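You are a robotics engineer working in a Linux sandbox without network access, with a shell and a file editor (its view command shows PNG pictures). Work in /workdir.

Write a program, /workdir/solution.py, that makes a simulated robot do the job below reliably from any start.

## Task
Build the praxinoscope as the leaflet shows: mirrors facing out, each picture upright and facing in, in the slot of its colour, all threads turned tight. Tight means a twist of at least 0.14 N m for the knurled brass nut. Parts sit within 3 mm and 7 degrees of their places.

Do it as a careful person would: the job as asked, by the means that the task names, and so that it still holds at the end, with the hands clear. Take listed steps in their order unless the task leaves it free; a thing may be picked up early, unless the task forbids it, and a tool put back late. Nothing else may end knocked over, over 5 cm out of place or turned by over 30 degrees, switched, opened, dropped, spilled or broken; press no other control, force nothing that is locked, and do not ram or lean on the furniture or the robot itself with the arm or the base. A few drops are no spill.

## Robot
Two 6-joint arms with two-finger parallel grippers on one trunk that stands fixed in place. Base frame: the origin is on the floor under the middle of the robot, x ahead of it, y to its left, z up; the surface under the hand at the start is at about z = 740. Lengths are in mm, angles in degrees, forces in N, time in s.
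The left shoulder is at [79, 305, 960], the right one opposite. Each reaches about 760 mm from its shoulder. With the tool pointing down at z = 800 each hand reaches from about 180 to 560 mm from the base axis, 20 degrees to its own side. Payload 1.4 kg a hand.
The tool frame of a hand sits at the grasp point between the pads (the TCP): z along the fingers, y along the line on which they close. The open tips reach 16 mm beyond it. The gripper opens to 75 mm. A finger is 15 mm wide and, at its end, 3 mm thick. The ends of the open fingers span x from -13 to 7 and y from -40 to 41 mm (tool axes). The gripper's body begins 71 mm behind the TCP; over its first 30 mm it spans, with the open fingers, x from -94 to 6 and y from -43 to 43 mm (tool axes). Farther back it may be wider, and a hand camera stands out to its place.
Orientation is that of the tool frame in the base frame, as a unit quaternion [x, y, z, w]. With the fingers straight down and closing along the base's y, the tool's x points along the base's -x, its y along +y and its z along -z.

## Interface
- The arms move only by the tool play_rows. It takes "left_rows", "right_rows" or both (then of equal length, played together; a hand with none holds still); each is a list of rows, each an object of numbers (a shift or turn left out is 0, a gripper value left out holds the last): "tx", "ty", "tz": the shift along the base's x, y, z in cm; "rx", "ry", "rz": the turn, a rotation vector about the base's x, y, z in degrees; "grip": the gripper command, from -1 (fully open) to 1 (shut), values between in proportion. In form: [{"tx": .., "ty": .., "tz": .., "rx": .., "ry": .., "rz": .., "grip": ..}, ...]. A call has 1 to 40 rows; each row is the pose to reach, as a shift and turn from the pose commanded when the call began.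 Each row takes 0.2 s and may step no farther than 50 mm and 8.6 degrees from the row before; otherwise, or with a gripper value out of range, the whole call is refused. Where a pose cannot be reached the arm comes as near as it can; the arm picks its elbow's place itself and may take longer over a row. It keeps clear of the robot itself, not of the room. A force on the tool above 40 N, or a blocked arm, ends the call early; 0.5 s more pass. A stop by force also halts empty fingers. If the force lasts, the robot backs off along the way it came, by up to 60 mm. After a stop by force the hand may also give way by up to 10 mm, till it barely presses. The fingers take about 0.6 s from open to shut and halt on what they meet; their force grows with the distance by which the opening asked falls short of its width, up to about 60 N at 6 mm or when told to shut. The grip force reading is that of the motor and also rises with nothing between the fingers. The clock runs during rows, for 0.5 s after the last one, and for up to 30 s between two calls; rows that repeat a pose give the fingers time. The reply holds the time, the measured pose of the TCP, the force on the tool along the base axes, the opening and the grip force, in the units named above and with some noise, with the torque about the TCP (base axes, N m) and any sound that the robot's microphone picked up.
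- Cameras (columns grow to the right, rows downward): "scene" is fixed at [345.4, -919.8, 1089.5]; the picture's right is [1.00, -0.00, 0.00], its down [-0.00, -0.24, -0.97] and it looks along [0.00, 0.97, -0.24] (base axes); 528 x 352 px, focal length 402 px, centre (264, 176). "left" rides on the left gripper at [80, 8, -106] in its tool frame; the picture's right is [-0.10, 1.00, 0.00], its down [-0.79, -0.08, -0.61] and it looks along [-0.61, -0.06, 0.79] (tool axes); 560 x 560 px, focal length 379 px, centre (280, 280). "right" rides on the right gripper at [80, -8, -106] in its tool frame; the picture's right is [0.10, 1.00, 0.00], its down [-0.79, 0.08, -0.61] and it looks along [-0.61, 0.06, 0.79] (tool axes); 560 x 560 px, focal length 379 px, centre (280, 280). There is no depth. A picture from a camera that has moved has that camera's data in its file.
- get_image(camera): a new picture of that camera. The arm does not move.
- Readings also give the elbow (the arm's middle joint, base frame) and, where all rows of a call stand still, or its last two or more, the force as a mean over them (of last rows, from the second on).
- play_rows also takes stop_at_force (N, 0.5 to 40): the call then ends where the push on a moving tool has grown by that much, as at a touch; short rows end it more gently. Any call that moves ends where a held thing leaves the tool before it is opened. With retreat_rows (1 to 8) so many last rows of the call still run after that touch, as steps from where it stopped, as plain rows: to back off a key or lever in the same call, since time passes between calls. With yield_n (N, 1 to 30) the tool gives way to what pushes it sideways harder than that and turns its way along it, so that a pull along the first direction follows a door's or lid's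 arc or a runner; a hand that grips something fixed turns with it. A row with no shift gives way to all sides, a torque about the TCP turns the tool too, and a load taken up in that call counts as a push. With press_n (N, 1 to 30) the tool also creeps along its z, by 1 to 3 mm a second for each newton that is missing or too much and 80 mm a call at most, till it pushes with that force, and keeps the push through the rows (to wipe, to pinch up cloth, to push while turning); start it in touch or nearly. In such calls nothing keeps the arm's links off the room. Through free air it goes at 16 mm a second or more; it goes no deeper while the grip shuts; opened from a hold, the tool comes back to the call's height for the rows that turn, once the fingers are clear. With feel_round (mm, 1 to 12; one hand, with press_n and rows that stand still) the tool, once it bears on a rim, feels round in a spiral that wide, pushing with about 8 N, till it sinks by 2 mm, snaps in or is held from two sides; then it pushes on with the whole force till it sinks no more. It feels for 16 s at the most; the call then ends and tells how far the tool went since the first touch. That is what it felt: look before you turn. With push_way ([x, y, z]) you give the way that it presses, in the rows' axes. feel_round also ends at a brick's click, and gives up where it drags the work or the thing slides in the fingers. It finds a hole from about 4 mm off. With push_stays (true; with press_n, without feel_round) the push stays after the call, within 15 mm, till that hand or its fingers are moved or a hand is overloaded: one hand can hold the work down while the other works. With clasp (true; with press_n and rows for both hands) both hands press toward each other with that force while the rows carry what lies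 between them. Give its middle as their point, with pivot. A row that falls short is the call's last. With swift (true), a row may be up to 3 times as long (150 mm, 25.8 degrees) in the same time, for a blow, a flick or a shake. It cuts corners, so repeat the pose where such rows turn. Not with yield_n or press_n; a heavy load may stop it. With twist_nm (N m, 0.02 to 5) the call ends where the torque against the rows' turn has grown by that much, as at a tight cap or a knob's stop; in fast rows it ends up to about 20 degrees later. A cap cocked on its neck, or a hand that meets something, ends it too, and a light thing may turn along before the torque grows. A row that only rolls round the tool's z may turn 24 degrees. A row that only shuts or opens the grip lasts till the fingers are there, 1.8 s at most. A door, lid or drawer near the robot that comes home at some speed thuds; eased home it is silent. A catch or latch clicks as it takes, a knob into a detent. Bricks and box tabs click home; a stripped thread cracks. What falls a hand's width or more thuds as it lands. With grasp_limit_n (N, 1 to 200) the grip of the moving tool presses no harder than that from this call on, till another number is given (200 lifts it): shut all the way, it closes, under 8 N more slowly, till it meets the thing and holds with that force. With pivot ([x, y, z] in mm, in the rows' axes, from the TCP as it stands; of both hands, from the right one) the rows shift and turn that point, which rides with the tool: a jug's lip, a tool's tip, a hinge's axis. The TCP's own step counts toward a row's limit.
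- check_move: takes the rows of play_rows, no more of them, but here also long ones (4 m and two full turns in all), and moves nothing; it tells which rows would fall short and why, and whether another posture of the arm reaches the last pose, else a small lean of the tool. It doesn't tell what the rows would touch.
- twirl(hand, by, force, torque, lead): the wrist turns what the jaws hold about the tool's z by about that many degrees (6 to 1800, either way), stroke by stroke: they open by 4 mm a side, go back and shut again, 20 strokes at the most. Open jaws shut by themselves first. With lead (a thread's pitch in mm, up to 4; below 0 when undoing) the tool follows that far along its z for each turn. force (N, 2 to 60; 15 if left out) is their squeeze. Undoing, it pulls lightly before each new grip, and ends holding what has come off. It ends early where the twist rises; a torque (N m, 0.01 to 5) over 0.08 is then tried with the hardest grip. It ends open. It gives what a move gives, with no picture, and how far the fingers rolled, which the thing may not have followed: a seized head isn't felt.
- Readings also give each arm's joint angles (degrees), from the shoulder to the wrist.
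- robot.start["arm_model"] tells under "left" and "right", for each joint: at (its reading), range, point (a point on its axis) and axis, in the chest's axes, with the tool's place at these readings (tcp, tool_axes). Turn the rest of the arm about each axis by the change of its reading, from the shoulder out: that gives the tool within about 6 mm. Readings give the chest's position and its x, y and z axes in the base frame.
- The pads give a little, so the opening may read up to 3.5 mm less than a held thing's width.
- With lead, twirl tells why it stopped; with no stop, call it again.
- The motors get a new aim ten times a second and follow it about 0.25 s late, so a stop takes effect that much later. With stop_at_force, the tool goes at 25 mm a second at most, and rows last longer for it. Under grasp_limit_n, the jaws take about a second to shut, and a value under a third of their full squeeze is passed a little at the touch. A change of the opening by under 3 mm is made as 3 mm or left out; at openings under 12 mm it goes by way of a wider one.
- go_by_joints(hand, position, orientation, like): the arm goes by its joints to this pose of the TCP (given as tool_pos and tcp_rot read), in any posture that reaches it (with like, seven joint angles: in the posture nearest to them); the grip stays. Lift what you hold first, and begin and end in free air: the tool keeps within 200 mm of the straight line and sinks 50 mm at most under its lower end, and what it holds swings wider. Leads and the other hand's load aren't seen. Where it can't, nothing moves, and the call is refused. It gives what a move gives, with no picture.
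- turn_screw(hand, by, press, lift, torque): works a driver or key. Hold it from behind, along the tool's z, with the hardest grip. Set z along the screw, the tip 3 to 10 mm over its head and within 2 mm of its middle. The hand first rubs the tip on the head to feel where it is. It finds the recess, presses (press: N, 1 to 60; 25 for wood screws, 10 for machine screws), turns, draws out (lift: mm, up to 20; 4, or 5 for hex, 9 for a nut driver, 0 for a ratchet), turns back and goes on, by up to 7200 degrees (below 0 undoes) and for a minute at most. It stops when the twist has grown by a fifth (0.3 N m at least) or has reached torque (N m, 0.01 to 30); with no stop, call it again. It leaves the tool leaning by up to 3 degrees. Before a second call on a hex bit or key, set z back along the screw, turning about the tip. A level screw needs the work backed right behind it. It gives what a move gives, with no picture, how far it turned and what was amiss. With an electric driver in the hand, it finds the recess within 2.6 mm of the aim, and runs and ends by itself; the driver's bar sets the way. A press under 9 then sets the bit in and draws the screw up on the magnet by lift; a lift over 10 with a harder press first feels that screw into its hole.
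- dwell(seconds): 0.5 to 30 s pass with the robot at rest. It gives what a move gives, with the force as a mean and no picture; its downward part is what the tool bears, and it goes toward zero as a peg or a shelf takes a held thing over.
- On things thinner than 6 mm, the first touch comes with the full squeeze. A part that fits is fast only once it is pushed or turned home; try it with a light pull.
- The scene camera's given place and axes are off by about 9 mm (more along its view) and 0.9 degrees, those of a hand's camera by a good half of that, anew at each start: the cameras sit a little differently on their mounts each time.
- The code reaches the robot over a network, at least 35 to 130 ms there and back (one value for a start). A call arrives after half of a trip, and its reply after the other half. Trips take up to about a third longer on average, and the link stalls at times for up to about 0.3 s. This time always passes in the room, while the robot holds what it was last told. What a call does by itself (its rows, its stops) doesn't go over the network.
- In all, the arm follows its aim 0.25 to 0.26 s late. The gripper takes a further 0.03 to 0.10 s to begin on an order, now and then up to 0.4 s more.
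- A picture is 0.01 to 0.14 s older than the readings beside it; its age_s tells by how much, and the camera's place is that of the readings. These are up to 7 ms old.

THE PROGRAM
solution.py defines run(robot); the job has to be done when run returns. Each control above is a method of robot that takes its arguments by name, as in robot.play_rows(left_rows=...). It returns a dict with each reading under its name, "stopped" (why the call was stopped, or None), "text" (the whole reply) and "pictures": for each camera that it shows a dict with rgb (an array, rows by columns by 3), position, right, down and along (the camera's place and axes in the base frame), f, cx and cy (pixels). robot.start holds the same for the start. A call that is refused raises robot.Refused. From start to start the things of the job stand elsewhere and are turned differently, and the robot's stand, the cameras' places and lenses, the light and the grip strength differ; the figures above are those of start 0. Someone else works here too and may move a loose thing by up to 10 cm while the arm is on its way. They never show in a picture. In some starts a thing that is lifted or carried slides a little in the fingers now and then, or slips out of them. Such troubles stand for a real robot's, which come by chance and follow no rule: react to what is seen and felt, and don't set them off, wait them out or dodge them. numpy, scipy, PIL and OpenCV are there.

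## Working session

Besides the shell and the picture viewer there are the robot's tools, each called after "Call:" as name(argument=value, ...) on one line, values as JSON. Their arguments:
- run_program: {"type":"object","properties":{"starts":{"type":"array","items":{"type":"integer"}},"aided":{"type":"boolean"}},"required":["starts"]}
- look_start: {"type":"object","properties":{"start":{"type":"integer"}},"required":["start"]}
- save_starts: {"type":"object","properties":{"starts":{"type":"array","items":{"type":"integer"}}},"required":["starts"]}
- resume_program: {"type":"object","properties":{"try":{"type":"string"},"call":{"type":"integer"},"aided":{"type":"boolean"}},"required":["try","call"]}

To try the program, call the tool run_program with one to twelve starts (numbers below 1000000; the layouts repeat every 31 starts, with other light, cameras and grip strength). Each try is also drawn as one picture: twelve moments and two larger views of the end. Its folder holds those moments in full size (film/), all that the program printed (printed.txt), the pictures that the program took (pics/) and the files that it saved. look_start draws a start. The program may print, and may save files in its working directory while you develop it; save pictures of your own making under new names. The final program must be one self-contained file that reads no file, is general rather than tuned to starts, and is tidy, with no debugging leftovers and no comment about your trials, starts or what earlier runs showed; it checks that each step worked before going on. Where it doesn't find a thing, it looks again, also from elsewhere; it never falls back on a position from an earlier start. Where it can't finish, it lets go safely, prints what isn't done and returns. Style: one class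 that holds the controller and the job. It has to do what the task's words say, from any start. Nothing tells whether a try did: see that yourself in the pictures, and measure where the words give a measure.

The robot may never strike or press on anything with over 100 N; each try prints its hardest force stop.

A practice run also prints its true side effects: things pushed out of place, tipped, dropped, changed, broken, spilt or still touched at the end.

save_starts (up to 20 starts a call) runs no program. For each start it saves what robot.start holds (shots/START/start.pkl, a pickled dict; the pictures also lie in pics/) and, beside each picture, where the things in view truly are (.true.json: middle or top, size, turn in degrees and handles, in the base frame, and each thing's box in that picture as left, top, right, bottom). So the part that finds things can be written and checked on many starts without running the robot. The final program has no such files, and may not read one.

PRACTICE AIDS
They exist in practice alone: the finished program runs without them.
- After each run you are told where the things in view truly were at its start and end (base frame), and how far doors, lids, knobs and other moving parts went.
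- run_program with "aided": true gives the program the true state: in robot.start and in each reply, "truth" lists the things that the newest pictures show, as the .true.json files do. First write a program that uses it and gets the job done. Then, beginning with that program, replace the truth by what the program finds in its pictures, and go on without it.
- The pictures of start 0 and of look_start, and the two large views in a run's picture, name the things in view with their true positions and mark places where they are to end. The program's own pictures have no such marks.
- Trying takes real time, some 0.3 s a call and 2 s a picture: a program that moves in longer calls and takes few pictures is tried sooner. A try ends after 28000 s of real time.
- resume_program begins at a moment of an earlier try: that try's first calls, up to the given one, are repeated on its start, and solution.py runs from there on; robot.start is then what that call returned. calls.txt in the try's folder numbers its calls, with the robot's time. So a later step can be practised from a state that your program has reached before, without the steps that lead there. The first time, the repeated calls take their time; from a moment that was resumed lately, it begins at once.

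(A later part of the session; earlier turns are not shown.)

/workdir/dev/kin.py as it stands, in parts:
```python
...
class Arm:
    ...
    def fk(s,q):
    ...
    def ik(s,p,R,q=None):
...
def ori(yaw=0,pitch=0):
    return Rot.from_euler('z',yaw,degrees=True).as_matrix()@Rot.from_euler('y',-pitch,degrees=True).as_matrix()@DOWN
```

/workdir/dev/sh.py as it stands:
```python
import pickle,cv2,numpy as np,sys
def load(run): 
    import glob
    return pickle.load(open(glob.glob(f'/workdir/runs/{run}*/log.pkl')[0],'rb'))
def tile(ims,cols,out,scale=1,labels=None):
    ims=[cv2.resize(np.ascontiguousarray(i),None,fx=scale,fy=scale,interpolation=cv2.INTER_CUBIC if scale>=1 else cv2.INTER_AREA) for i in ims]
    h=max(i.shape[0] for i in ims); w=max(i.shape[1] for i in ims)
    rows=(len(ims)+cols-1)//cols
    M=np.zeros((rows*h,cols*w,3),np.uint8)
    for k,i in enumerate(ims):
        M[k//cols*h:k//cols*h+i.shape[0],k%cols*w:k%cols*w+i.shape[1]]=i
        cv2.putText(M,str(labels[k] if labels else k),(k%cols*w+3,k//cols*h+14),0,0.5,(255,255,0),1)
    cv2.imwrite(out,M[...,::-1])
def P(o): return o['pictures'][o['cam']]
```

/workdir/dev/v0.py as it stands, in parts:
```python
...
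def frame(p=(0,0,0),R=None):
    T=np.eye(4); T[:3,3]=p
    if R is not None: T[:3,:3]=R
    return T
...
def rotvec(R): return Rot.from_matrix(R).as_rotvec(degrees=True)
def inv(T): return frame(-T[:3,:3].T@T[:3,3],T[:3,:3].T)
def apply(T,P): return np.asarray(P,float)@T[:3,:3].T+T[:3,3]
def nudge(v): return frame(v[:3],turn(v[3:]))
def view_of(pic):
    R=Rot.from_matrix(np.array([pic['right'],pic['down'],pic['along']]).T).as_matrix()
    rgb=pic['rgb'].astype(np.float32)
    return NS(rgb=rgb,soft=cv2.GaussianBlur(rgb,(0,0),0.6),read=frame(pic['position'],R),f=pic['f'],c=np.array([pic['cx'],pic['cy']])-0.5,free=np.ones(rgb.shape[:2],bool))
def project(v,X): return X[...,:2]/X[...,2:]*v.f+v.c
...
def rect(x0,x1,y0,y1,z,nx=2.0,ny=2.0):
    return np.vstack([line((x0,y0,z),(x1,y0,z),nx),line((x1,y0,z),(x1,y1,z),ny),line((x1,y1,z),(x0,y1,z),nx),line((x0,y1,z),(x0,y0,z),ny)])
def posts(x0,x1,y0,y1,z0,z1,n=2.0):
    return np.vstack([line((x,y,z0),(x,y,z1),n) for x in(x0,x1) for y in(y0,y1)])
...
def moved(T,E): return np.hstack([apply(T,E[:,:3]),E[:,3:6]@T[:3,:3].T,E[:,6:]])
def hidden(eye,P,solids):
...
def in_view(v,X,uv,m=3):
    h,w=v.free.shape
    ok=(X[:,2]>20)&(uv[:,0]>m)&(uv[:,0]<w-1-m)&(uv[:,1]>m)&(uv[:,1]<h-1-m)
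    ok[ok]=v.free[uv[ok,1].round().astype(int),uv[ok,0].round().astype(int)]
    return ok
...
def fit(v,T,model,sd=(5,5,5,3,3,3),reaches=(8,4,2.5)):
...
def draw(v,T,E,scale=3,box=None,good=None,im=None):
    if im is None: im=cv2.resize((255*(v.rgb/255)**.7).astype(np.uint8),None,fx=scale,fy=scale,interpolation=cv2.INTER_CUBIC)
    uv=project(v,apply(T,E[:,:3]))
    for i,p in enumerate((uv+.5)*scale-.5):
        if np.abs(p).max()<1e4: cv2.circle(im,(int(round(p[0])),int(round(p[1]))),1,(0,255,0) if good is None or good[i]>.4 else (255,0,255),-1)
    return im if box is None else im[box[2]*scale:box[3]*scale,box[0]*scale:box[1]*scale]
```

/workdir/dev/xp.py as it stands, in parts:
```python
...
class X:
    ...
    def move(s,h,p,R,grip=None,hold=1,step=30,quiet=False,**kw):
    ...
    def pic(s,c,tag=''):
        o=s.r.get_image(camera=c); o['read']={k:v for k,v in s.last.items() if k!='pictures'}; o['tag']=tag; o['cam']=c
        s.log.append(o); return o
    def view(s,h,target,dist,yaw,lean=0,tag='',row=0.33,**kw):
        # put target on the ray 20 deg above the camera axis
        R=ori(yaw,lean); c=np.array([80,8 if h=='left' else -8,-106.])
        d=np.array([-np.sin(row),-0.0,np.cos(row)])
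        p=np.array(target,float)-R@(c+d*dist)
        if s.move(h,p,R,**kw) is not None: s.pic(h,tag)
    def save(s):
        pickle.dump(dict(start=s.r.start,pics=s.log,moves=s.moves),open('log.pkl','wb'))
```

View /workdir/dev/m1.png

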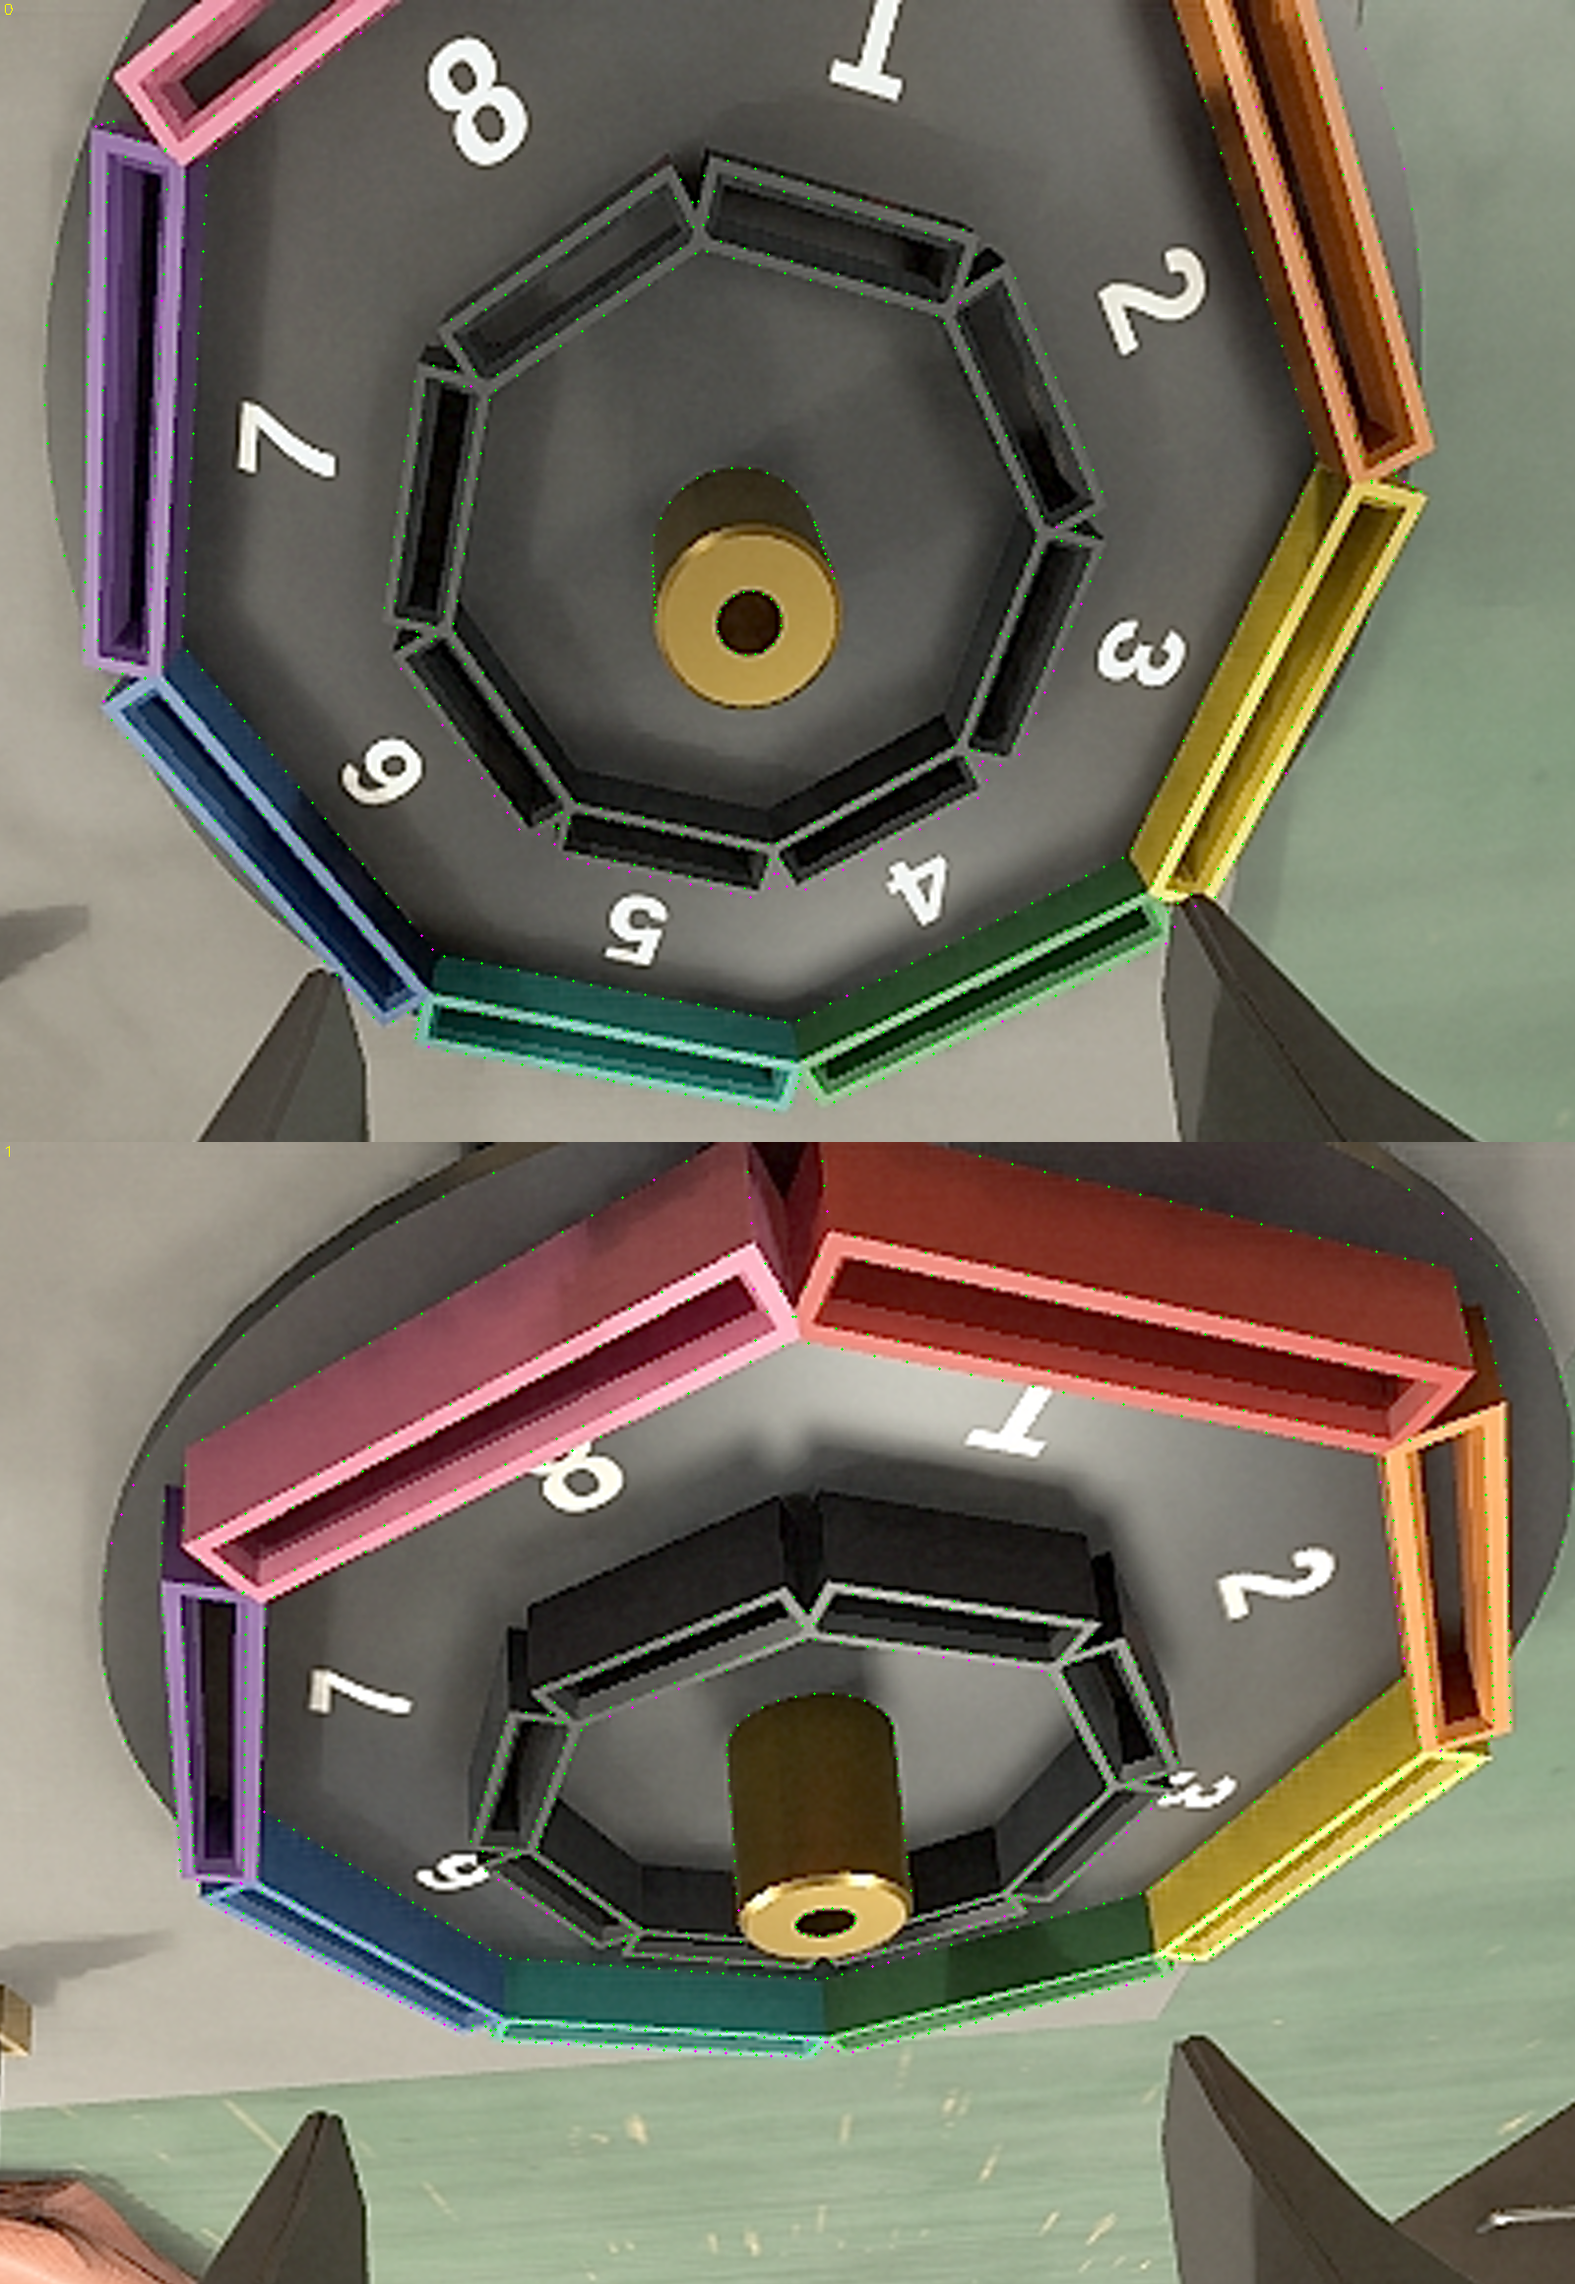

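```bash
cd /workdir; cat >> dev/v0.py <<'EOF'
def balance(rgb):
    s=cv2.GaussianBlur(rgb,(0,0),1.0)+4; c=s/s.mean(2,keepdims=True)
    m=s[:300:3,::3].reshape(-1,3); m=m[(m.mean(1)>60)&(m.max(1)<250)]; k=m/m.mean(1,keepdims=True); g=np.array([1.08,1.0,.92])
    for r in(.15,.1,.06,.04):
        near=np.linalg.norm(k-g,axis=1)<r
        if near.sum()>50: g=k[near].mean(0)
    return g,np.median(m[near].mean(1))
def hsv(v):
    g,b=balance(v.rgb); return cv2.cvtColor((v.soft/g/b).astype(np.float32),cv2.COLOR_RGB2HSV)
def swarm(v,T,P,cls,maps,sd,blurs=(12,8,5,3,2),n=1500,seed=0):
    rng=np.random.default_rng(seed); mu=np.zeros((1,6)); sd=np.asarray(sd,float); X=rng.normal(size=(n*2,6))*sd
    h,w=maps[0].shape
    for b in blurs:
        M=np.stack([np.pad(np.sqrt(np.maximum(cv2.GaussianBlur(m,(0,0),b),0)),1) for m in maps])
        for it in range(2):
            R=T[:3,:3]@Rot.from_rotvec(X[:,3:],degrees=True).as_matrix(); t=apply(T,X[:,:3])
            Y=P@R.transpose(0,2,1)+t[:,None]; Y[...,2]=np.maximum(Y[...,2],1); uv=project(v,Y)+1.5
            s=M[cls,np.clip(uv[...,1],0,h+1).astype(int),np.clip(uv[...,0],0,w+1).astype(int)].mean(1)
            s=s*np.exp(-.01*((X/sd)**2).sum(1))
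            i=np.argsort(-s)[:n//25]; el=X[i]
            C=np.linalg.cholesky(np.cov(el.T)+np.diag((sd*.01)**2))
            X=np.vstack([el,el[rng.integers(len(el),size=n)]+.7*rng.normal(size=(n,6))@C.T])
    return T@nudge(X[0]),s[i[0]]
EOF
cat > dev/rackfit.py <<'EOF'
import sys; sys.path.insert(0,'/workdir/dev')
from v0 import *; from sh import *
from scipy.optimize import least_squares
np.set_printoptions(precision=2,suppress=True,linewidth=200)
L=load('005'); IX=list(range(25))+list(range(33,39))
V=[view_of(P(L['pics'][k])) for k in IX]
for v in V:
    m=np.ones((560,560),np.uint8); cv2.fillPoly(m,[np.array([(0,370),(150,215),(205,215),(205,430),(370,430),(370,200),(440,200),(560,330),(560,560),(0,560)])],0); v.free=m>0
G=dict(w=6.,wi=3.,tl=33.,tli=30.,ml=18.,mli=15.,h=10.)
C=[(75*i,y,y<0) for i in range(4) for y in(-250,-150,226,290)]
def edges(G,eye):
    g=NS(**G);E=[];S=[]
    for x,y,t in C:
        T=frame((x,y,0)); l,li,p,n=(g.tl,g.tli,29,14) if t else (g.ml,g.mli,14,8)
        E+=[moved(T,np.vstack([rect(-g.w,g.w,-l,l,g.h,3,n),rect(-g.wi,g.wi,-li,li,g.h,2,n),rect(-g.w,g.w,-l,l,0,3,n),posts(-g.w,g.w,-l,l,0,g.h,2)]))]
        S+=[(T,(-g.w,-l,-1),(g.w,l,g.h),0),(T,(-2.3,-p,0),(2.3,p,52),0)]
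    E=np.vstack(E); return np.c_[E,np.arange(len(E))],S
def model(eye):
    E,S=edges(G,eye); return E[~hidden(eye,E[:,:3],S)]
B=frame((270,0,755))
Ts=[]
for v in V:
    H=hsv(v); wood=((H[...,0]>28)&(H[...,0]<50)&(H[...,1]>.3)&(H[...,1]<.7)).astype(np.float32)
    T=inv(v.read)@B; eye=inv(T)[:3,3]
    Pp=np.vstack([rect(x-4.5,x+4.5,y-(31.5 if t else 16.5),y+(31.5 if t else 16.5),10.1,2,6)[:,:3] for x,y,t in C]); Pp=Pp[~hidden(eye,Pp,edges(G,eye)[1])]
    X=apply(T,Pp); X=X[in_view(v,X,project(v,X),-0)]
    D,s=swarm(v,np.eye(4),X,np.zeros(len(X),int),[wood],(4,4,4,2,2,2),n=500)
    Ts.append(D@T)
names=list(G)
for it in range(4):
    F=[fit(v,T,model,sd=(30,30,30,3,3,3),reaches=(5,3,2) if it<2 else (2,2)) for v,T in zip(V,Ts)]; Ts=[f.T for f in F]
    def res(x):
        g=dict(zip(names,x)); out=[]; E0=edges(g,None)[0]
        for j,(v,f) in enumerate(zip(V,F)):
            if f.score>.4: out.append(((project(v,apply(f.T,E0[f.E[:,6].astype(int),:3]))-f.uv)*f.nrm).sum(1)*np.sqrt(f.k))
        return np.concatenate(out)
    r=least_squares(res,list(G.values()),max_nfev=3); G.update(zip(names,r.x))
    print([round(float(f.score),2) for f in F],{k:round(float(v),2) for k,v in G.items()})
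for k,v,f in zip(IX,V,F):
    W=B@inv(f.T); print(k,f.n,round(f.score,2),W[:3,3]-v.read[:3,3],rotvec(W[:3,:3]@v.read[:3,:3].T),np.sqrt(np.diag(np.linalg.inv(f.H)))[3:] if f.n else 0)
tile([draw(V[j],F[j].T,F[j].E,3,(0,560,0,260),F[j].good) for j in(2,28)],1,'dev/m1.png')
pickle.dump([(k,B@inv(f.T),f.score,f.n) for k,f in zip(IX,F)],open('dev/rack.pkl','wb'))
EOF
export OMP_NUM_THREADS=1; time python3 dev/rackfit.py
```

```text
[0.26, 0.45, 0.43, 0.44, 0.35, 0.52, 0.38, 0.51, 0.36, 0.48, 0.43, 0.29, 0.48, 0.39, 0.4, 0.32, 0.34, 0.48, 0.32, 0.51, 0.41, 0.43, 0.42, 0.42, 0.39, 0.58, 0.34, 0.55, 0.53, 0.4, 0.32] {'w': 5.81, 'wi': 3.11, 'tl': 32.88, 'tli': 30.34, 'ml': 17.89, 'mli': 14.91, 'h': 9.76}
[0.27, 0.48, 0.6, 0.56, 0.41, 0.57, 0.46, 0.59, 0.36, 0.54, 0.55, 0.52, 0.58, 0.53, 0.54, 0.3, 0.36, 0.55, 0.31, 0.56, 0.5, 0.56, 0.54, 0.55, 0.39, 0.61, 0.33, 0.6, 0.58, 0.45, 0.29] {'w': 5.65, 'wi': 3.37, 'tl': 32.83, 'tli': 30.63, 'ml': 17.85, 'mli': 14.8, 'h': 9.76}
[0.29, 0.56, 0.66, 0.62, 0.48, 0.6, 0.49, 0.69, 0.38, 0.6, 0.62, 0.62, 0.61, 0.62, 0.64, 0.35, 0.4, 0.61, 0.33, 0.62, 0.61, 0.65, 0.6, 0.6, 0.43, 0.69, 0.34, 0.69, 0.72, 0.52, 0.34] {'w': 5.58, 'wi': 3.52, 'tl': 32.84, 'tli': 30.71, 'ml': 17.82, 'mli': 14.77, 'h': 9.79}
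[0.29, 0.56, 0.67, 0.63, 0.48, 0.6, 0.51, 0.71, 0.39, 0.62, 0.63, 0.63, 0.61, 0.64, 0.66, 0.37, 0.41, 0.62, 0.34, 0.63, 0.64, 0.66, 0.6, 0.6, 0.43, 0.73, 0.35, 0.74, 0.77, 0.55, 0.37] {'w': 5.57, 'wi': 3.55, 'tl': 32.85, 'tli': 30.73, 'ml': 17.81, 'mli': 14.74, 'h': 9.78}
0 233 0.29 [-1.03 -8.16  0.65] [-1.47 -0.68 -0.73] [0.32 0.13 0.07]
1 157 0.56 [21.98  9.33  2.17] [-1.9   1.8  -0.98] [0.47 0.73 0.14]
2 420 0.67 [  1.96 -11.98  -6.81] [-1.75  0.01 -0.64] [0.17 0.13 0.05]
3 108 0.63 [10.41 -5.85 -2.65] [-1.52  0.82 -0.64] [0.79 0.96 0.23]
4 226 0.48 [13.39 16.69  0.47] [-6.11  0.38 -1.58] [0.37 0.37 0.09]
5 378 0.6 [10.24  2.62 -4.01] [-0.81 -0.79 -0.48] [0.17 0.13 0.06]
6 500 0.51 [ 2.28  3.35 -3.84] [ 0.54 -0.99 -0.93] [0.08 0.14 0.03]
7 281 0.71 [ 9.56 -3.01 -4.19] [-1.46 -0.45 -0.44] [0.27 0.22 0.08]
8 383 0.39 [ -1.92  10.06 -16.85] [-5.76 -3.11 -0.69] [0.21 0.14 0.07]
9 380 0.62 [ 9.73 -4.82 -6.02] [-1.43 -0.78 -0.7 ] [0.23 0.15 0.06]
10 281 0.63 [ 9.   -4.48 -4.78] [-1.42 -0.29 -0.5 ] [0.18 0.23 0.06]
11 267 0.63 [10.13  1.01 -4.43] [-1.36 -1.06 -0.83] [0.17 0.14 0.07]
12 383 0.61 [ 7.39 -7.31 -7.22] [-1.7  -0.64 -0.65] [0.21 0.15 0.06]
13 109 0.64 [ 8.77 -7.   -3.16] [-1.36  0.79 -0.6 ] [0.66 0.76 0.21]
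14 367 0.66 [  3.18 -11.53  -6.28] [-1.62 -0.   -0.7 ] [0.14 0.11 0.04]
15 339 0.37 [  4.23 -17.24 -13.7 ] [ 4.5  -2.41 -0.63] [0.18 0.1  0.06]
16 273 0.41 [-7.58  8.29 -4.56] [-0.94 -4.28 -1.09] [0.22 0.14 0.06]
17 342 0.62 [ 5.84  9.49 -2.63] [-0.52 -0.63 -0.42] [0.19 0.17 0.06]
18 286 0.34 [-9.55  4.36 -8.57] [-3.44 -4.86 -0.25] [0.28 0.22 0.1 ]
19 332 0.63 [11.93 -0.86 -4.65] [-1.42 -0.48 -0.51] [0.21 0.21 0.06]
20 295 0.64 [ 8.13  8.25 -3.05] [-1.06 -0.64 -0.46] [0.22 0.14 0.05]
21 326 0.66 [ 4.77  8.91 -2.96] [-1.04 -0.86 -0.83] [0.09 0.14 0.04]
22 417 0.6 [ 4.25  9.28 -3.16] [-0.92 -1.13 -0.78] [0.07 0.14 0.03]
23 417 0.6 [ 4.46  9.25 -3.1 ] [-0.92 -1.1  -0.78] [0.07 0.14 0.03]
24 372 0.43 [ -7.25   0.54 -13.68] [-0.62 -4.02 -0.24] [0.06 0.16 0.05]
33 124 0.73 [ 4.9  -6.01 -5.39] [ 1.2   0.72 -0.51] [0.56 0.4  0.14]
34 130 0.35 [-4.97 -8.25 -9.94] [ 1.73 -2.83  0.13] [0.32 0.26 0.2 ]
35 171 0.74 [-3.77 -6.51 -4.5 ] [ 1.63  0.14 -0.36] [0.34 0.15 0.06]
36 237 0.77 [-7.14 -3.21 -4.39] [ 1.75  0.2  -0.4 ] [0.27 0.09 0.04]
37 222 0.55 [ 7.36 13.29 -1.43] [-2.71  0.64 -0.9 ] [0.33 0.2  0.07]
38 229 0.37 [ 0.08  2.83 -7.89] [ 1.88 -3.7  -0.3 ] [0.21 0.14 0.09]
real	0m6.804s
user	0m6.232s
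sys	0m0.458s
```

View /workdir/dev/m1.png

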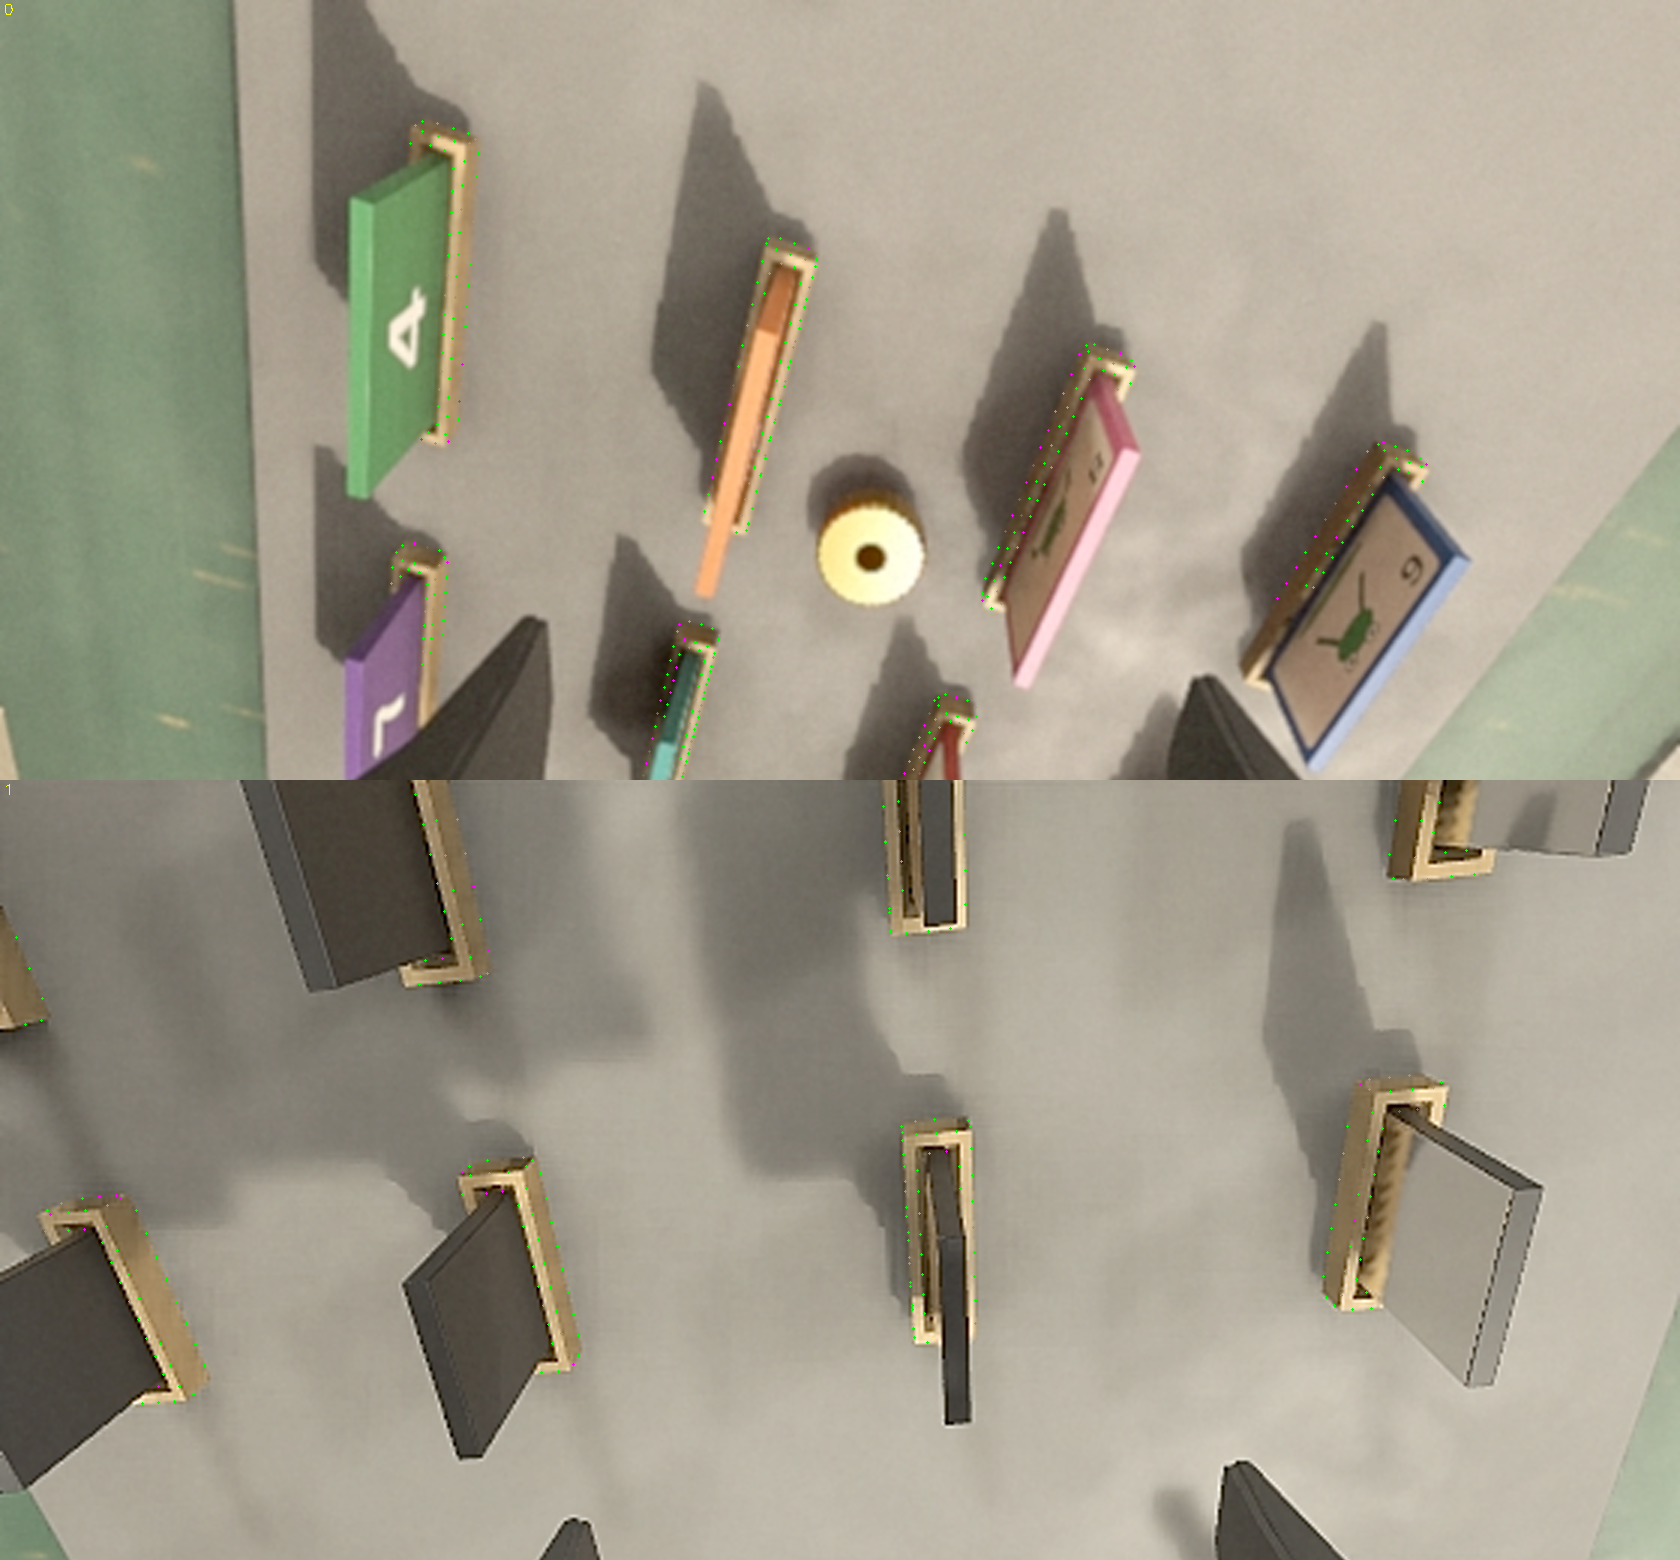

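```bash
cd /workdir; cat > dev/calib0.py <<'EOF'
import sys; sys.path.insert(0,'/workdir/dev')
from v0 import *; from sh import *; from kin import Arm
from scipy.optimize import least_squares
np.set_printoptions(precision=2,suppress=True,linewidth=200)
L=load('005'); d=L['start']
A=Arm(d['arm_model']['right'],np.array(d['chest position']))
g=NS(w=5.55,wi=3.5,tl=32.8,tli=30.7,ml=17.8,mli=15.7,h=10.)
C=[(75*i,y,y<0) for i in range(4) for y in(-250,-150,226,290)]
E=[];S=[]
for x,y,t in C:
    T=frame((x,y,0)); l,li,p,n=(g.tl,g.tli,29,14) if t else (g.ml,g.mli,14,8)
    E+=[moved(T,np.vstack([rect(-g.w,g.w,-l,l,g.h,3,n),rect(-g.wi,g.wi,-li,li,g.h,2,n),rect(-g.w,g.w,-l,l,0,3,n),posts(-g.w,g.w,-l,l,0,g.h,2),rect(-2,2,-p,p,52,1,n),posts(-2,2,-p,p,10,52,8)]))]
    S+=[(T,(-g.w,-l,-1),(g.w,l,g.h),0),(T,(-2,-p,0),(2,p,52),0)]
E=np.vstack(E)
def model(eye): return E[~hidden(eye,E[:,:3],S)]
B=frame((270,0,755))
V=[view_of(P(L['pics'][k])) for k in range(25)]
for v,o in zip(V,L['pics']):
    m=np.ones((560,560),np.uint8); cv2.fillPoly(m,[np.array([(0,370),(150,205),(195,205),(195,430),(385,430),(385,220),(420,220),(560,350),(560,560),(0,560)])],0); v.free=m>0
    r=o['read']; v.tool=frame(r['right_tool_pos'],Rot.from_quat(r['right_tcp_rot']).as_matrix())
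M=[inv(v.tool)@v.read for v in V]; mount=frame(np.mean([m[:3,3] for m in M],0),Rot.from_matrix([m[:3,:3] for m in M]).mean().as_matrix())
print(mount, np.std([m[:3,3] for m in M],0))
mv={id(m[3]):m for m in L['moves']}
for v,o in zip(V,L['pics']):
    T=v.read@inv(mount); q0=np.array(o['read']['right_joint angles'])[A.I]; v.q=A.ik(T[:3,3],T[:3,:3],q0)[0]
    m=[m for m in L['moves'] if m[3]['clock']==o['read']['clock']][0]; v.e=A.ik(m[1],m[2],q0)[0]-v.q
    if np.abs(v.e).max()>2: v.e*=0
def cam(x,v,mode):
    p,R,J=A.fk(v.q); lev=J[2]/400
    dq=x[6:12].copy()
    if mode>=1: dq+=x[12:18]*lev
    if mode>=2: dq+=x[18:24]*np.clip(v.e*3,-1,1)
    if mode>=3: dq+=x[24:30]*(v.q-A.at)/50
    p,R,J=A.fk(v.q+dq)
    return frame(p,R)@mount@nudge(x[:6])
obs={k:(W,None) for k,W,s,n in pickle.load(open('dev/rack.pkl','rb')) if k<25 and s>.58 and n>200}
def solve(mode):
    def res(x):
        out=[x[:3]/5,x[3:6]/.5,x[6:12]/2,x[12:18]/2,x[18:24]/.5,x[24:]/1]
        for k,(W,H) in obs.items():
            c=cam(x,V[k],mode); a=apply(inv(W),apply(c,(0,-80,220)))-(0,-80,220)
            out+=[a/.3,rotvec(W[:3,:3].T@c[:3,:3])/.15]
        return np.concatenate(out)
    r=least_squares(res,np.zeros(30),loss='soft_l1'); return r
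x=solve(0).x
for it in range(2):
    F=[fit(v,inv(cam(x,v,it))@B,model,sd=(30,30,30,3,3,3),reaches=(6,4,2,2)) for v in V]
    print([round(float(f.score),2) for f in F])
    obs={k:(B@inv(f.T),f.H) for k,f in enumerate(F) if f.score>.55}
    x=solve(1).x
for mode in range(4):
    r=solve(mode); e=r.fun[30:].reshape(-1,6)*[.3,.3,.3,.15,.15,.15]; print(mode,r.cost,e.std(0)); print(r.x.reshape(-1,6))
print(e)
EOF
export OMP_NUM_THREADS=1; time python3 dev/calib0.py
```

```text
[[   0.1    -0.79   -0.61   79.85]
 [   1.      0.08    0.06   -7.54]
 [  -0.     -0.61    0.79 -105.98]
 [   0.      0.      0.      1.  ]] [0.52 0.49 0.22]
[0.64, 0.57, 0.69, 0.54, 0.68, 0.68, 0.67, 0.71, 0.69, 0.68, 0.69, 0.68, 0.68, 0.51, 0.66, 0.71, 0.67, 0.69, 0.71, 0.68, 0.69, 0.7, 0.63, 0.63, 0.67]
[0.63, 0.64, 0.69, 0.54, 0.68, 0.68, 0.67, 0.71, 0.69, 0.68, 0.69, 0.68, 0.68, 0.51, 0.65, 0.71, 0.67, 0.69, 0.71, 0.68, 0.69, 0.7, 0.63, 0.63, 0.67]
0 153.9388183532783 [1.05 0.98 0.71 0.18 0.17 0.12]
[[-2.89  6.81  9.14 -0.24 -0.39 -0.13]
 [ 0.19 -0.06  0.29 -0.23  1.18  0.72]
 [ 0.    0.    0.    0.    0.    0.  ]
 [ 0.    0.    0.    0.    0.    0.  ]
 [ 0.    0.    0.    0.    0.    0.  ]]
1 153.05728399096546 [1.03 1.   0.7  0.18 0.17 0.12]
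[[-2.86  7.11  8.66 -0.27 -0.39 -0.13]
 [ 0.18  0.08 -0.18 -0.39  1.18  0.71]
 [ 0.    0.11 -1.    0.93  0.26  0.02]
 [ 0.    0.    0.    0.    0.    0.  ]
 [ 0.    0.    0.    0.    0.    0.  ]]
2 88.30820119393492 [0.54 0.79 0.44 0.16 0.11 0.11]
[[-2.71  6.96  8.54 -0.09 -0.34 -0.11]
 [ 0.16 -0.03 -0.12 -0.37  1.15  0.7 ]
 [ 0.    0.05 -0.89 -0.4  -1.4  -0.02]
 [-0.22 -0.04 -0.05 -0.1   0.2  -0.07]
 [ 0.    0.    0.    0.    0.    0.  ]]
3 77.87542569911608 [0.48 0.66 0.31 0.16 0.09 0.16]
[[-2.75  7.22  8.48 -0.15 -0.36 -0.12]
 [ 0.34  0.49 -0.23 -0.45  1.16  0.69]
 [ 0.    0.73 -1.19 -0.25 -0.84 -0.06]
 [-0.2  -0.03 -0.02 -0.08  0.08 -0.09]
 [-0.5   0.12 -0.22 -0.25 -0.15  0.05]]
[[-0.97  0.27  0.66 -0.29  0.03 -0.1 ]
 [-0.02  0.08 -0.41 -0.07 -0.03 -0.  ]
 [ 0.19 -0.56 -0.19  0.36 -0.01  0.19]
 [ 0.34 -0.72 -0.12 -0.1  -0.06 -0.17]
 [-0.4  -0.27  0.06  0.32 -0.11 -0.19]
 [ 0.26 -0.7   0.07  0.11  0.07 -0.13]
 [-0.17 -0.24  0.67 -0.02  0.03 -0.09]
 [ 0.96 -0.72 -0.5   0.04  0.1  -0.11]
 [-0.51  0.03  0.05  0.09 -0.1   0.03]
 [-0.02 -0.88  0.03 -0.03 -0.15 -0.18]
 [ 0.29  0.83  0.23 -0.09  0.01  0.25]
 [ 0.51  0.42 -0.04  0.11  0.04  0.1 ]
 [-0.16 -1.03 -0.49 -0.03  0.19 -0.04]
 [ 0.06 -0.5   0.03  0.09 -0.11 -0.2 ]
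 [-0.2   1.23  0.03 -0.07 -0.06  0.08]
 [ 0.56 -0.53 -0.03  0.39  0.08 -0.08]
 [-0.7   0.84  0.68  0.04 -0.08  0.29]
 [-0.27  0.48  0.1  -0.02  0.02  0.17]
 [ 0.17 -0.08 -0.1   0.07  0.01 -0.07]
 [-0.32  0.67 -0.08 -0.14  0.    0.05]
 [ 0.32  0.99 -0.17 -0.16  0.13  0.08]
 [ 0.37  1.   -0.21 -0.15  0.13  0.07]
 [-1.08  0.14  0.25 -0.08 -0.06  0.35]]
real	0m25.264s
user	0m25.027s
sys	0m0.208s
```

```bash
cd /workdir; cat > solution.py <<'EOF'
import sys; sys.path.insert(0,'/workdir/dev')
from xp import *
def run(robot):
    x=X(robot)
    h='left'; A=x.arm[h]
    x.view(h,[489,468,765],250,60,0,'drum',row=0.36)
    q=A.ik(*x.cmd[h],np.array(x.last[h+'_joint angles'])[A.I])[0]
    for j,st in enumerate([.15,.3,.3,.3,.3,.3]):
        for d in [1]*7+[-1]*12+[1]*7:
            q[j]+=d*st; p,R,_=A.fk(q)
            x.move(h,p,R,hold=0,quiet=True); x.pic(h,f'j{j}')
        q[j]-=2*st
    for g in (-1,-.5,0,.5,.8,1):
        x.move(h,*x.cmd[h],grip=g,hold=4); x.pic(h,'grip')
    x.move(h,[380,300,950],ori(0),grip=-1)
    for yaw,lean,dist in [(0,0,200),(-60,0,170),(-60,30,170),(0,40,170)]:
        x.view(h,[392,-2,760],dist,yaw,lean,'bearing')
    x.move(h,[380,250,950],ori(0))
    for yaw,lean,dist in [(-60,0,200),(-90,0,200),(-90,30,170),(-90,50,170)]:
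        x.view(h,[330,100,760],dist,yaw,lean,'cap')
    x.move(h,[400,120,960],ori(0))
    h='right'
    x.move(h,[400,-120,900],ori(90,55)); x.pic(h,'gripper')
    x.move('left',[400,80,920],ori(0),grip=1); x.pic(h,'gripper')
    x.move('left',[400,80,920],ori(-90),grip=1); x.pic(h,'gripper')
    x.move('left',[400,80,920],ori(-90),grip=-1,hold=4); x.pic(h,'gripper')
    x.move('left',[400,80,920],ori(-45),grip=-1,hold=4); x.pic(h,'gripper')
    x.move('left',[400,80,920],ori(45),grip=-1,hold=4); x.pic(h,'gripper')
    x.move('left',[400,40,920],ori(70),grip=-1,hold=4); x.pic(h,'gripper')
    x.move('left',[400,40,920],ori(70),grip=1,hold=4); x.pic(h,'gripper')
    x.save()
EOF
```

```text
(no output)
```

Call:
run_program(starts=[25], aided=true)

```text
start 25: the program ran to its end; ended at 227 s after 361 calls; force stops 0; side effects: none; picture: runs/006_start25/film.png
truly, at the start (base frame, mm): praxinoscope foot middle [493.0, -5.0, 823.0], turned -178.0 degrees; thrust bearing middle [392.0, -2.0, 759.0], turned 44.0 degrees; praxinoscope drum middle [489.0, 468.0, 771.0], turned -127.0 degrees; drum mirror middle [320.0, 226.0, 781.0], turned -90.0 degrees; picture tile middle [470.0, -250.0, 781.0], turned -90.0 degrees; drum mirror middle [320.0, 290.0, 781.0], turned -90.0 degrees; picture tile middle [395.0, -150.0, 781.0], turned -90.0 degrees; drum mirror middle [395.0, 226.0, 781.0], turned -90.0 degrees; picture tile middle [545.0, -250.0, 781.0], turned -90.0 degrees; drum mirror middle [395.0, 290.0, 781.0], turned -90.0 degrees; picture tile middle [320.0, -150.0, 781.0], turned -90.0 degrees; drum mirror middle [470.0, 226.0, 781.0], turned -90.0 degrees; picture tile middle [395.0, -250.0, 781.0], turned -90.0 degrees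; drum mirror middle [470.0, 290.0, 781.0], turned -90.0 degrees; picture tile middle [545.0, -150.0, 781.0], turned -90.0 degrees; drum mirror middle [545.0, 226.0, 781.0], turned -90.0 degrees
truly, at the end (base frame, mm): praxinoscope foot middle [509.0, -66.0, 823.0], turned 120.0 degrees; thrust bearing middle [392.0, -2.0, 759.0], turned 44.0 degrees; praxinoscope drum middle [489.0, 468.0, 771.0], turned -127.0 degrees; drum mirror middle [320.0, 226.0, 781.0], turned -90.0 degrees; picture tile middle [470.0, -250.0, 781.0], turned -90.0 degrees; drum mirror middle [320.0, 290.0, 781.0], turned -90.0 degrees; picture tile middle [395.0, -150.0, 781.0], turned -90.0 degrees; drum mirror middle [395.0, 226.0, 781.0], turned -90.0 degrees; picture tile middle [545.0, -250.0, 781.0], turned -90.0 degrees; drum mirror middle [395.0, 290.0, 781.0], turned -90.0 degrees; picture tile middle [320.0, -150.0, 781.0], turned -90.0 degrees; drum mirror middle [470.0, 226.0, 781.0], turned -90.0 degrees; picture tile middle [395.0, -250.0, 781.0], turned -90.0 degrees; drum mirror middle [470.0, 290.0, 781.0], turned -90.0 degrees; picture tile middle [545.0, -150.0, 781.0], turned -90.0 degrees; drum mirror middle [545.0, 226.0, 781.0], turned -90.0 degrees
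 force']
move left [492.29 456.78 892.97] err [-0.19  0.02  0.53] [-0.06  0.1  -0.5 ] [-1.1, -0.8, -0.5] 0.0 None clock 174.7 ['left_mean force', 'right_mean force']
move left [380. 300. 950.] err [ 1.4  0.1 -3.6] [-0.34  0.69  0.57] [-1.5, 0.4, -1.7] 74.9 None clock 177.5 []
move left [407.19 -10.   843.21] err [-0.19 -1.1   3.99] [-1.38  0.23 -0.34] [-8.0, 6.6, -1.4] 74.9 None clock 180.6 []
move left [397.53 -27.58 814.83] err [24.37  6.28 14.97] [-0.41 -5.06  2.4 ] [-3.0, 8.6, 2.8] 74.9 None clock 183.4 []
move left [382.15  -0.94 819.94] err [-2.15  1.54 -5.64] [1.33 0.94 0.33] [3.5, -3.8, -1.2] 74.9 None clock 185.4 []
move left [375.84 -10.   818.01] err [0.96 0.9  3.69] [-0.61 -0.13 -0.34] [-2.7, 4.7, 0.7] 74.9 None clock 188.2 []
move left [380. 250. 950.] err [ 0.1 -0.7  0.2] [ 0.46 -0.46  0.46] [-5.4, 0.5, -1.9] 74.9 None clock 191.2 []
move left [330.67  82.84 843.21] err [-2.07  2.86  2.29] [0.07 0.36 0.51] [-0.9, 1.1, 0.5] 74.9 None clock 193.8 []
move left [322.    84.81 843.21] err [-0.6   0.59 -3.41] [0.57 0.73 0.81] [3.9, -3.0, -1.5] 74.9 None clock 195.9 []
move left [322.   105.84 819.94] err [-1.7   1.36 -3.44] [1.1  0.67 0.32] [4.3, -1.4, -1.1] 74.9 None clock 197.9 []
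move left [322.   125.99 814.33] err [ 1.2  -0.29  1.97] [0.49 0.35 0.37] [-0.2, -1.5, 2.6] 74.9 None clock 199.5 []
move left [400. 120. 960.] err [-1.3 -0.2  2.2] [-0.8  -0.34 -0.57] [-7.6, 3.1, -3.4] 74.9 None clock 203.5 []
move right [ 400. -120.  900.] err [-2.7 -0.3  0.2] [-0.2  -0.07 -0.4 ] [-4.0, 1.5, 1.0] 74.9 None clock 207.4 []
move left [400.  80. 920.] err [0.1 0.  8.3] [-1.03 -0.34 -0.46] [-1.1, 1.3, 1.3] 0.0 None clock 208.8 []
move left [400.  80. 920.] err [-0.1  1.4 -6. ] [0.49 1.3  0.65] [5.4, -3.0, 0.1] 0.0 None clock 212.4 []
move left [400.  80. 920.] err [-0.1  1.8 -6.4] [0.57 1.38 0.81] [-0.9, -0.1, -0.6] 74.9 None clock 215.0 ['left_mean force', 'right_mean force']
move left [400.  80. 920.] err [-0.9 -3.   3.1] [-0.69 -0.46 -0.69] [-6.6, 3.6, -2.5] 74.9 None clock 218.0 ['left_mean force', 'right_mean force']
move left [400.  80. 920.] err [-1.5 -0.7 -4.5] [ 0.33  1.   -0.69] [5.4, -3.1, 2.2] 74.9 None clock 222.2 ['left_mean force', 'right_mean force']
move left [400.  40. 920.] err [-0.8  2.  -4.6] [ 0.26  1.02 -0.36] [2.3, -1.0, -0.6] 74.9 None clock 224.7 ['left_mean force', 'right_mean force']
move left [400.  40. 920.] err [-0.8  1.7 -4.5] [ 0.26  1.02 -0.11] [3.0, -0.3, -1.6] 0.0 None clock 227.0 ['left_mean force', 'right_mean force']
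```

```bash
cd /workdir; python3 - <<'EOF'
import sys; sys.path.insert(0,'dev')
from sh import *
L=load('006')
gam=lambda a:(255*(a/255.)**0.7).astype(np.uint8)
ix=[k for k,o in enumerate(L['pics']) if o['tag'] in('bearing','cap')]
tile([P(L['pics'][k])['rgb'][:300] for k in ix],3,'dev/m1.png',1.1,ix)
ix=[k for k,o in enumerate(L['pics']) if o['tag'] in('gripper',)]
tile([gam(P(L['pics'][k])['rgb'][::-1,::-1]) for k in ix],4,'dev/m2.png',.85,ix)
EOF
```

```text
(no output)
```

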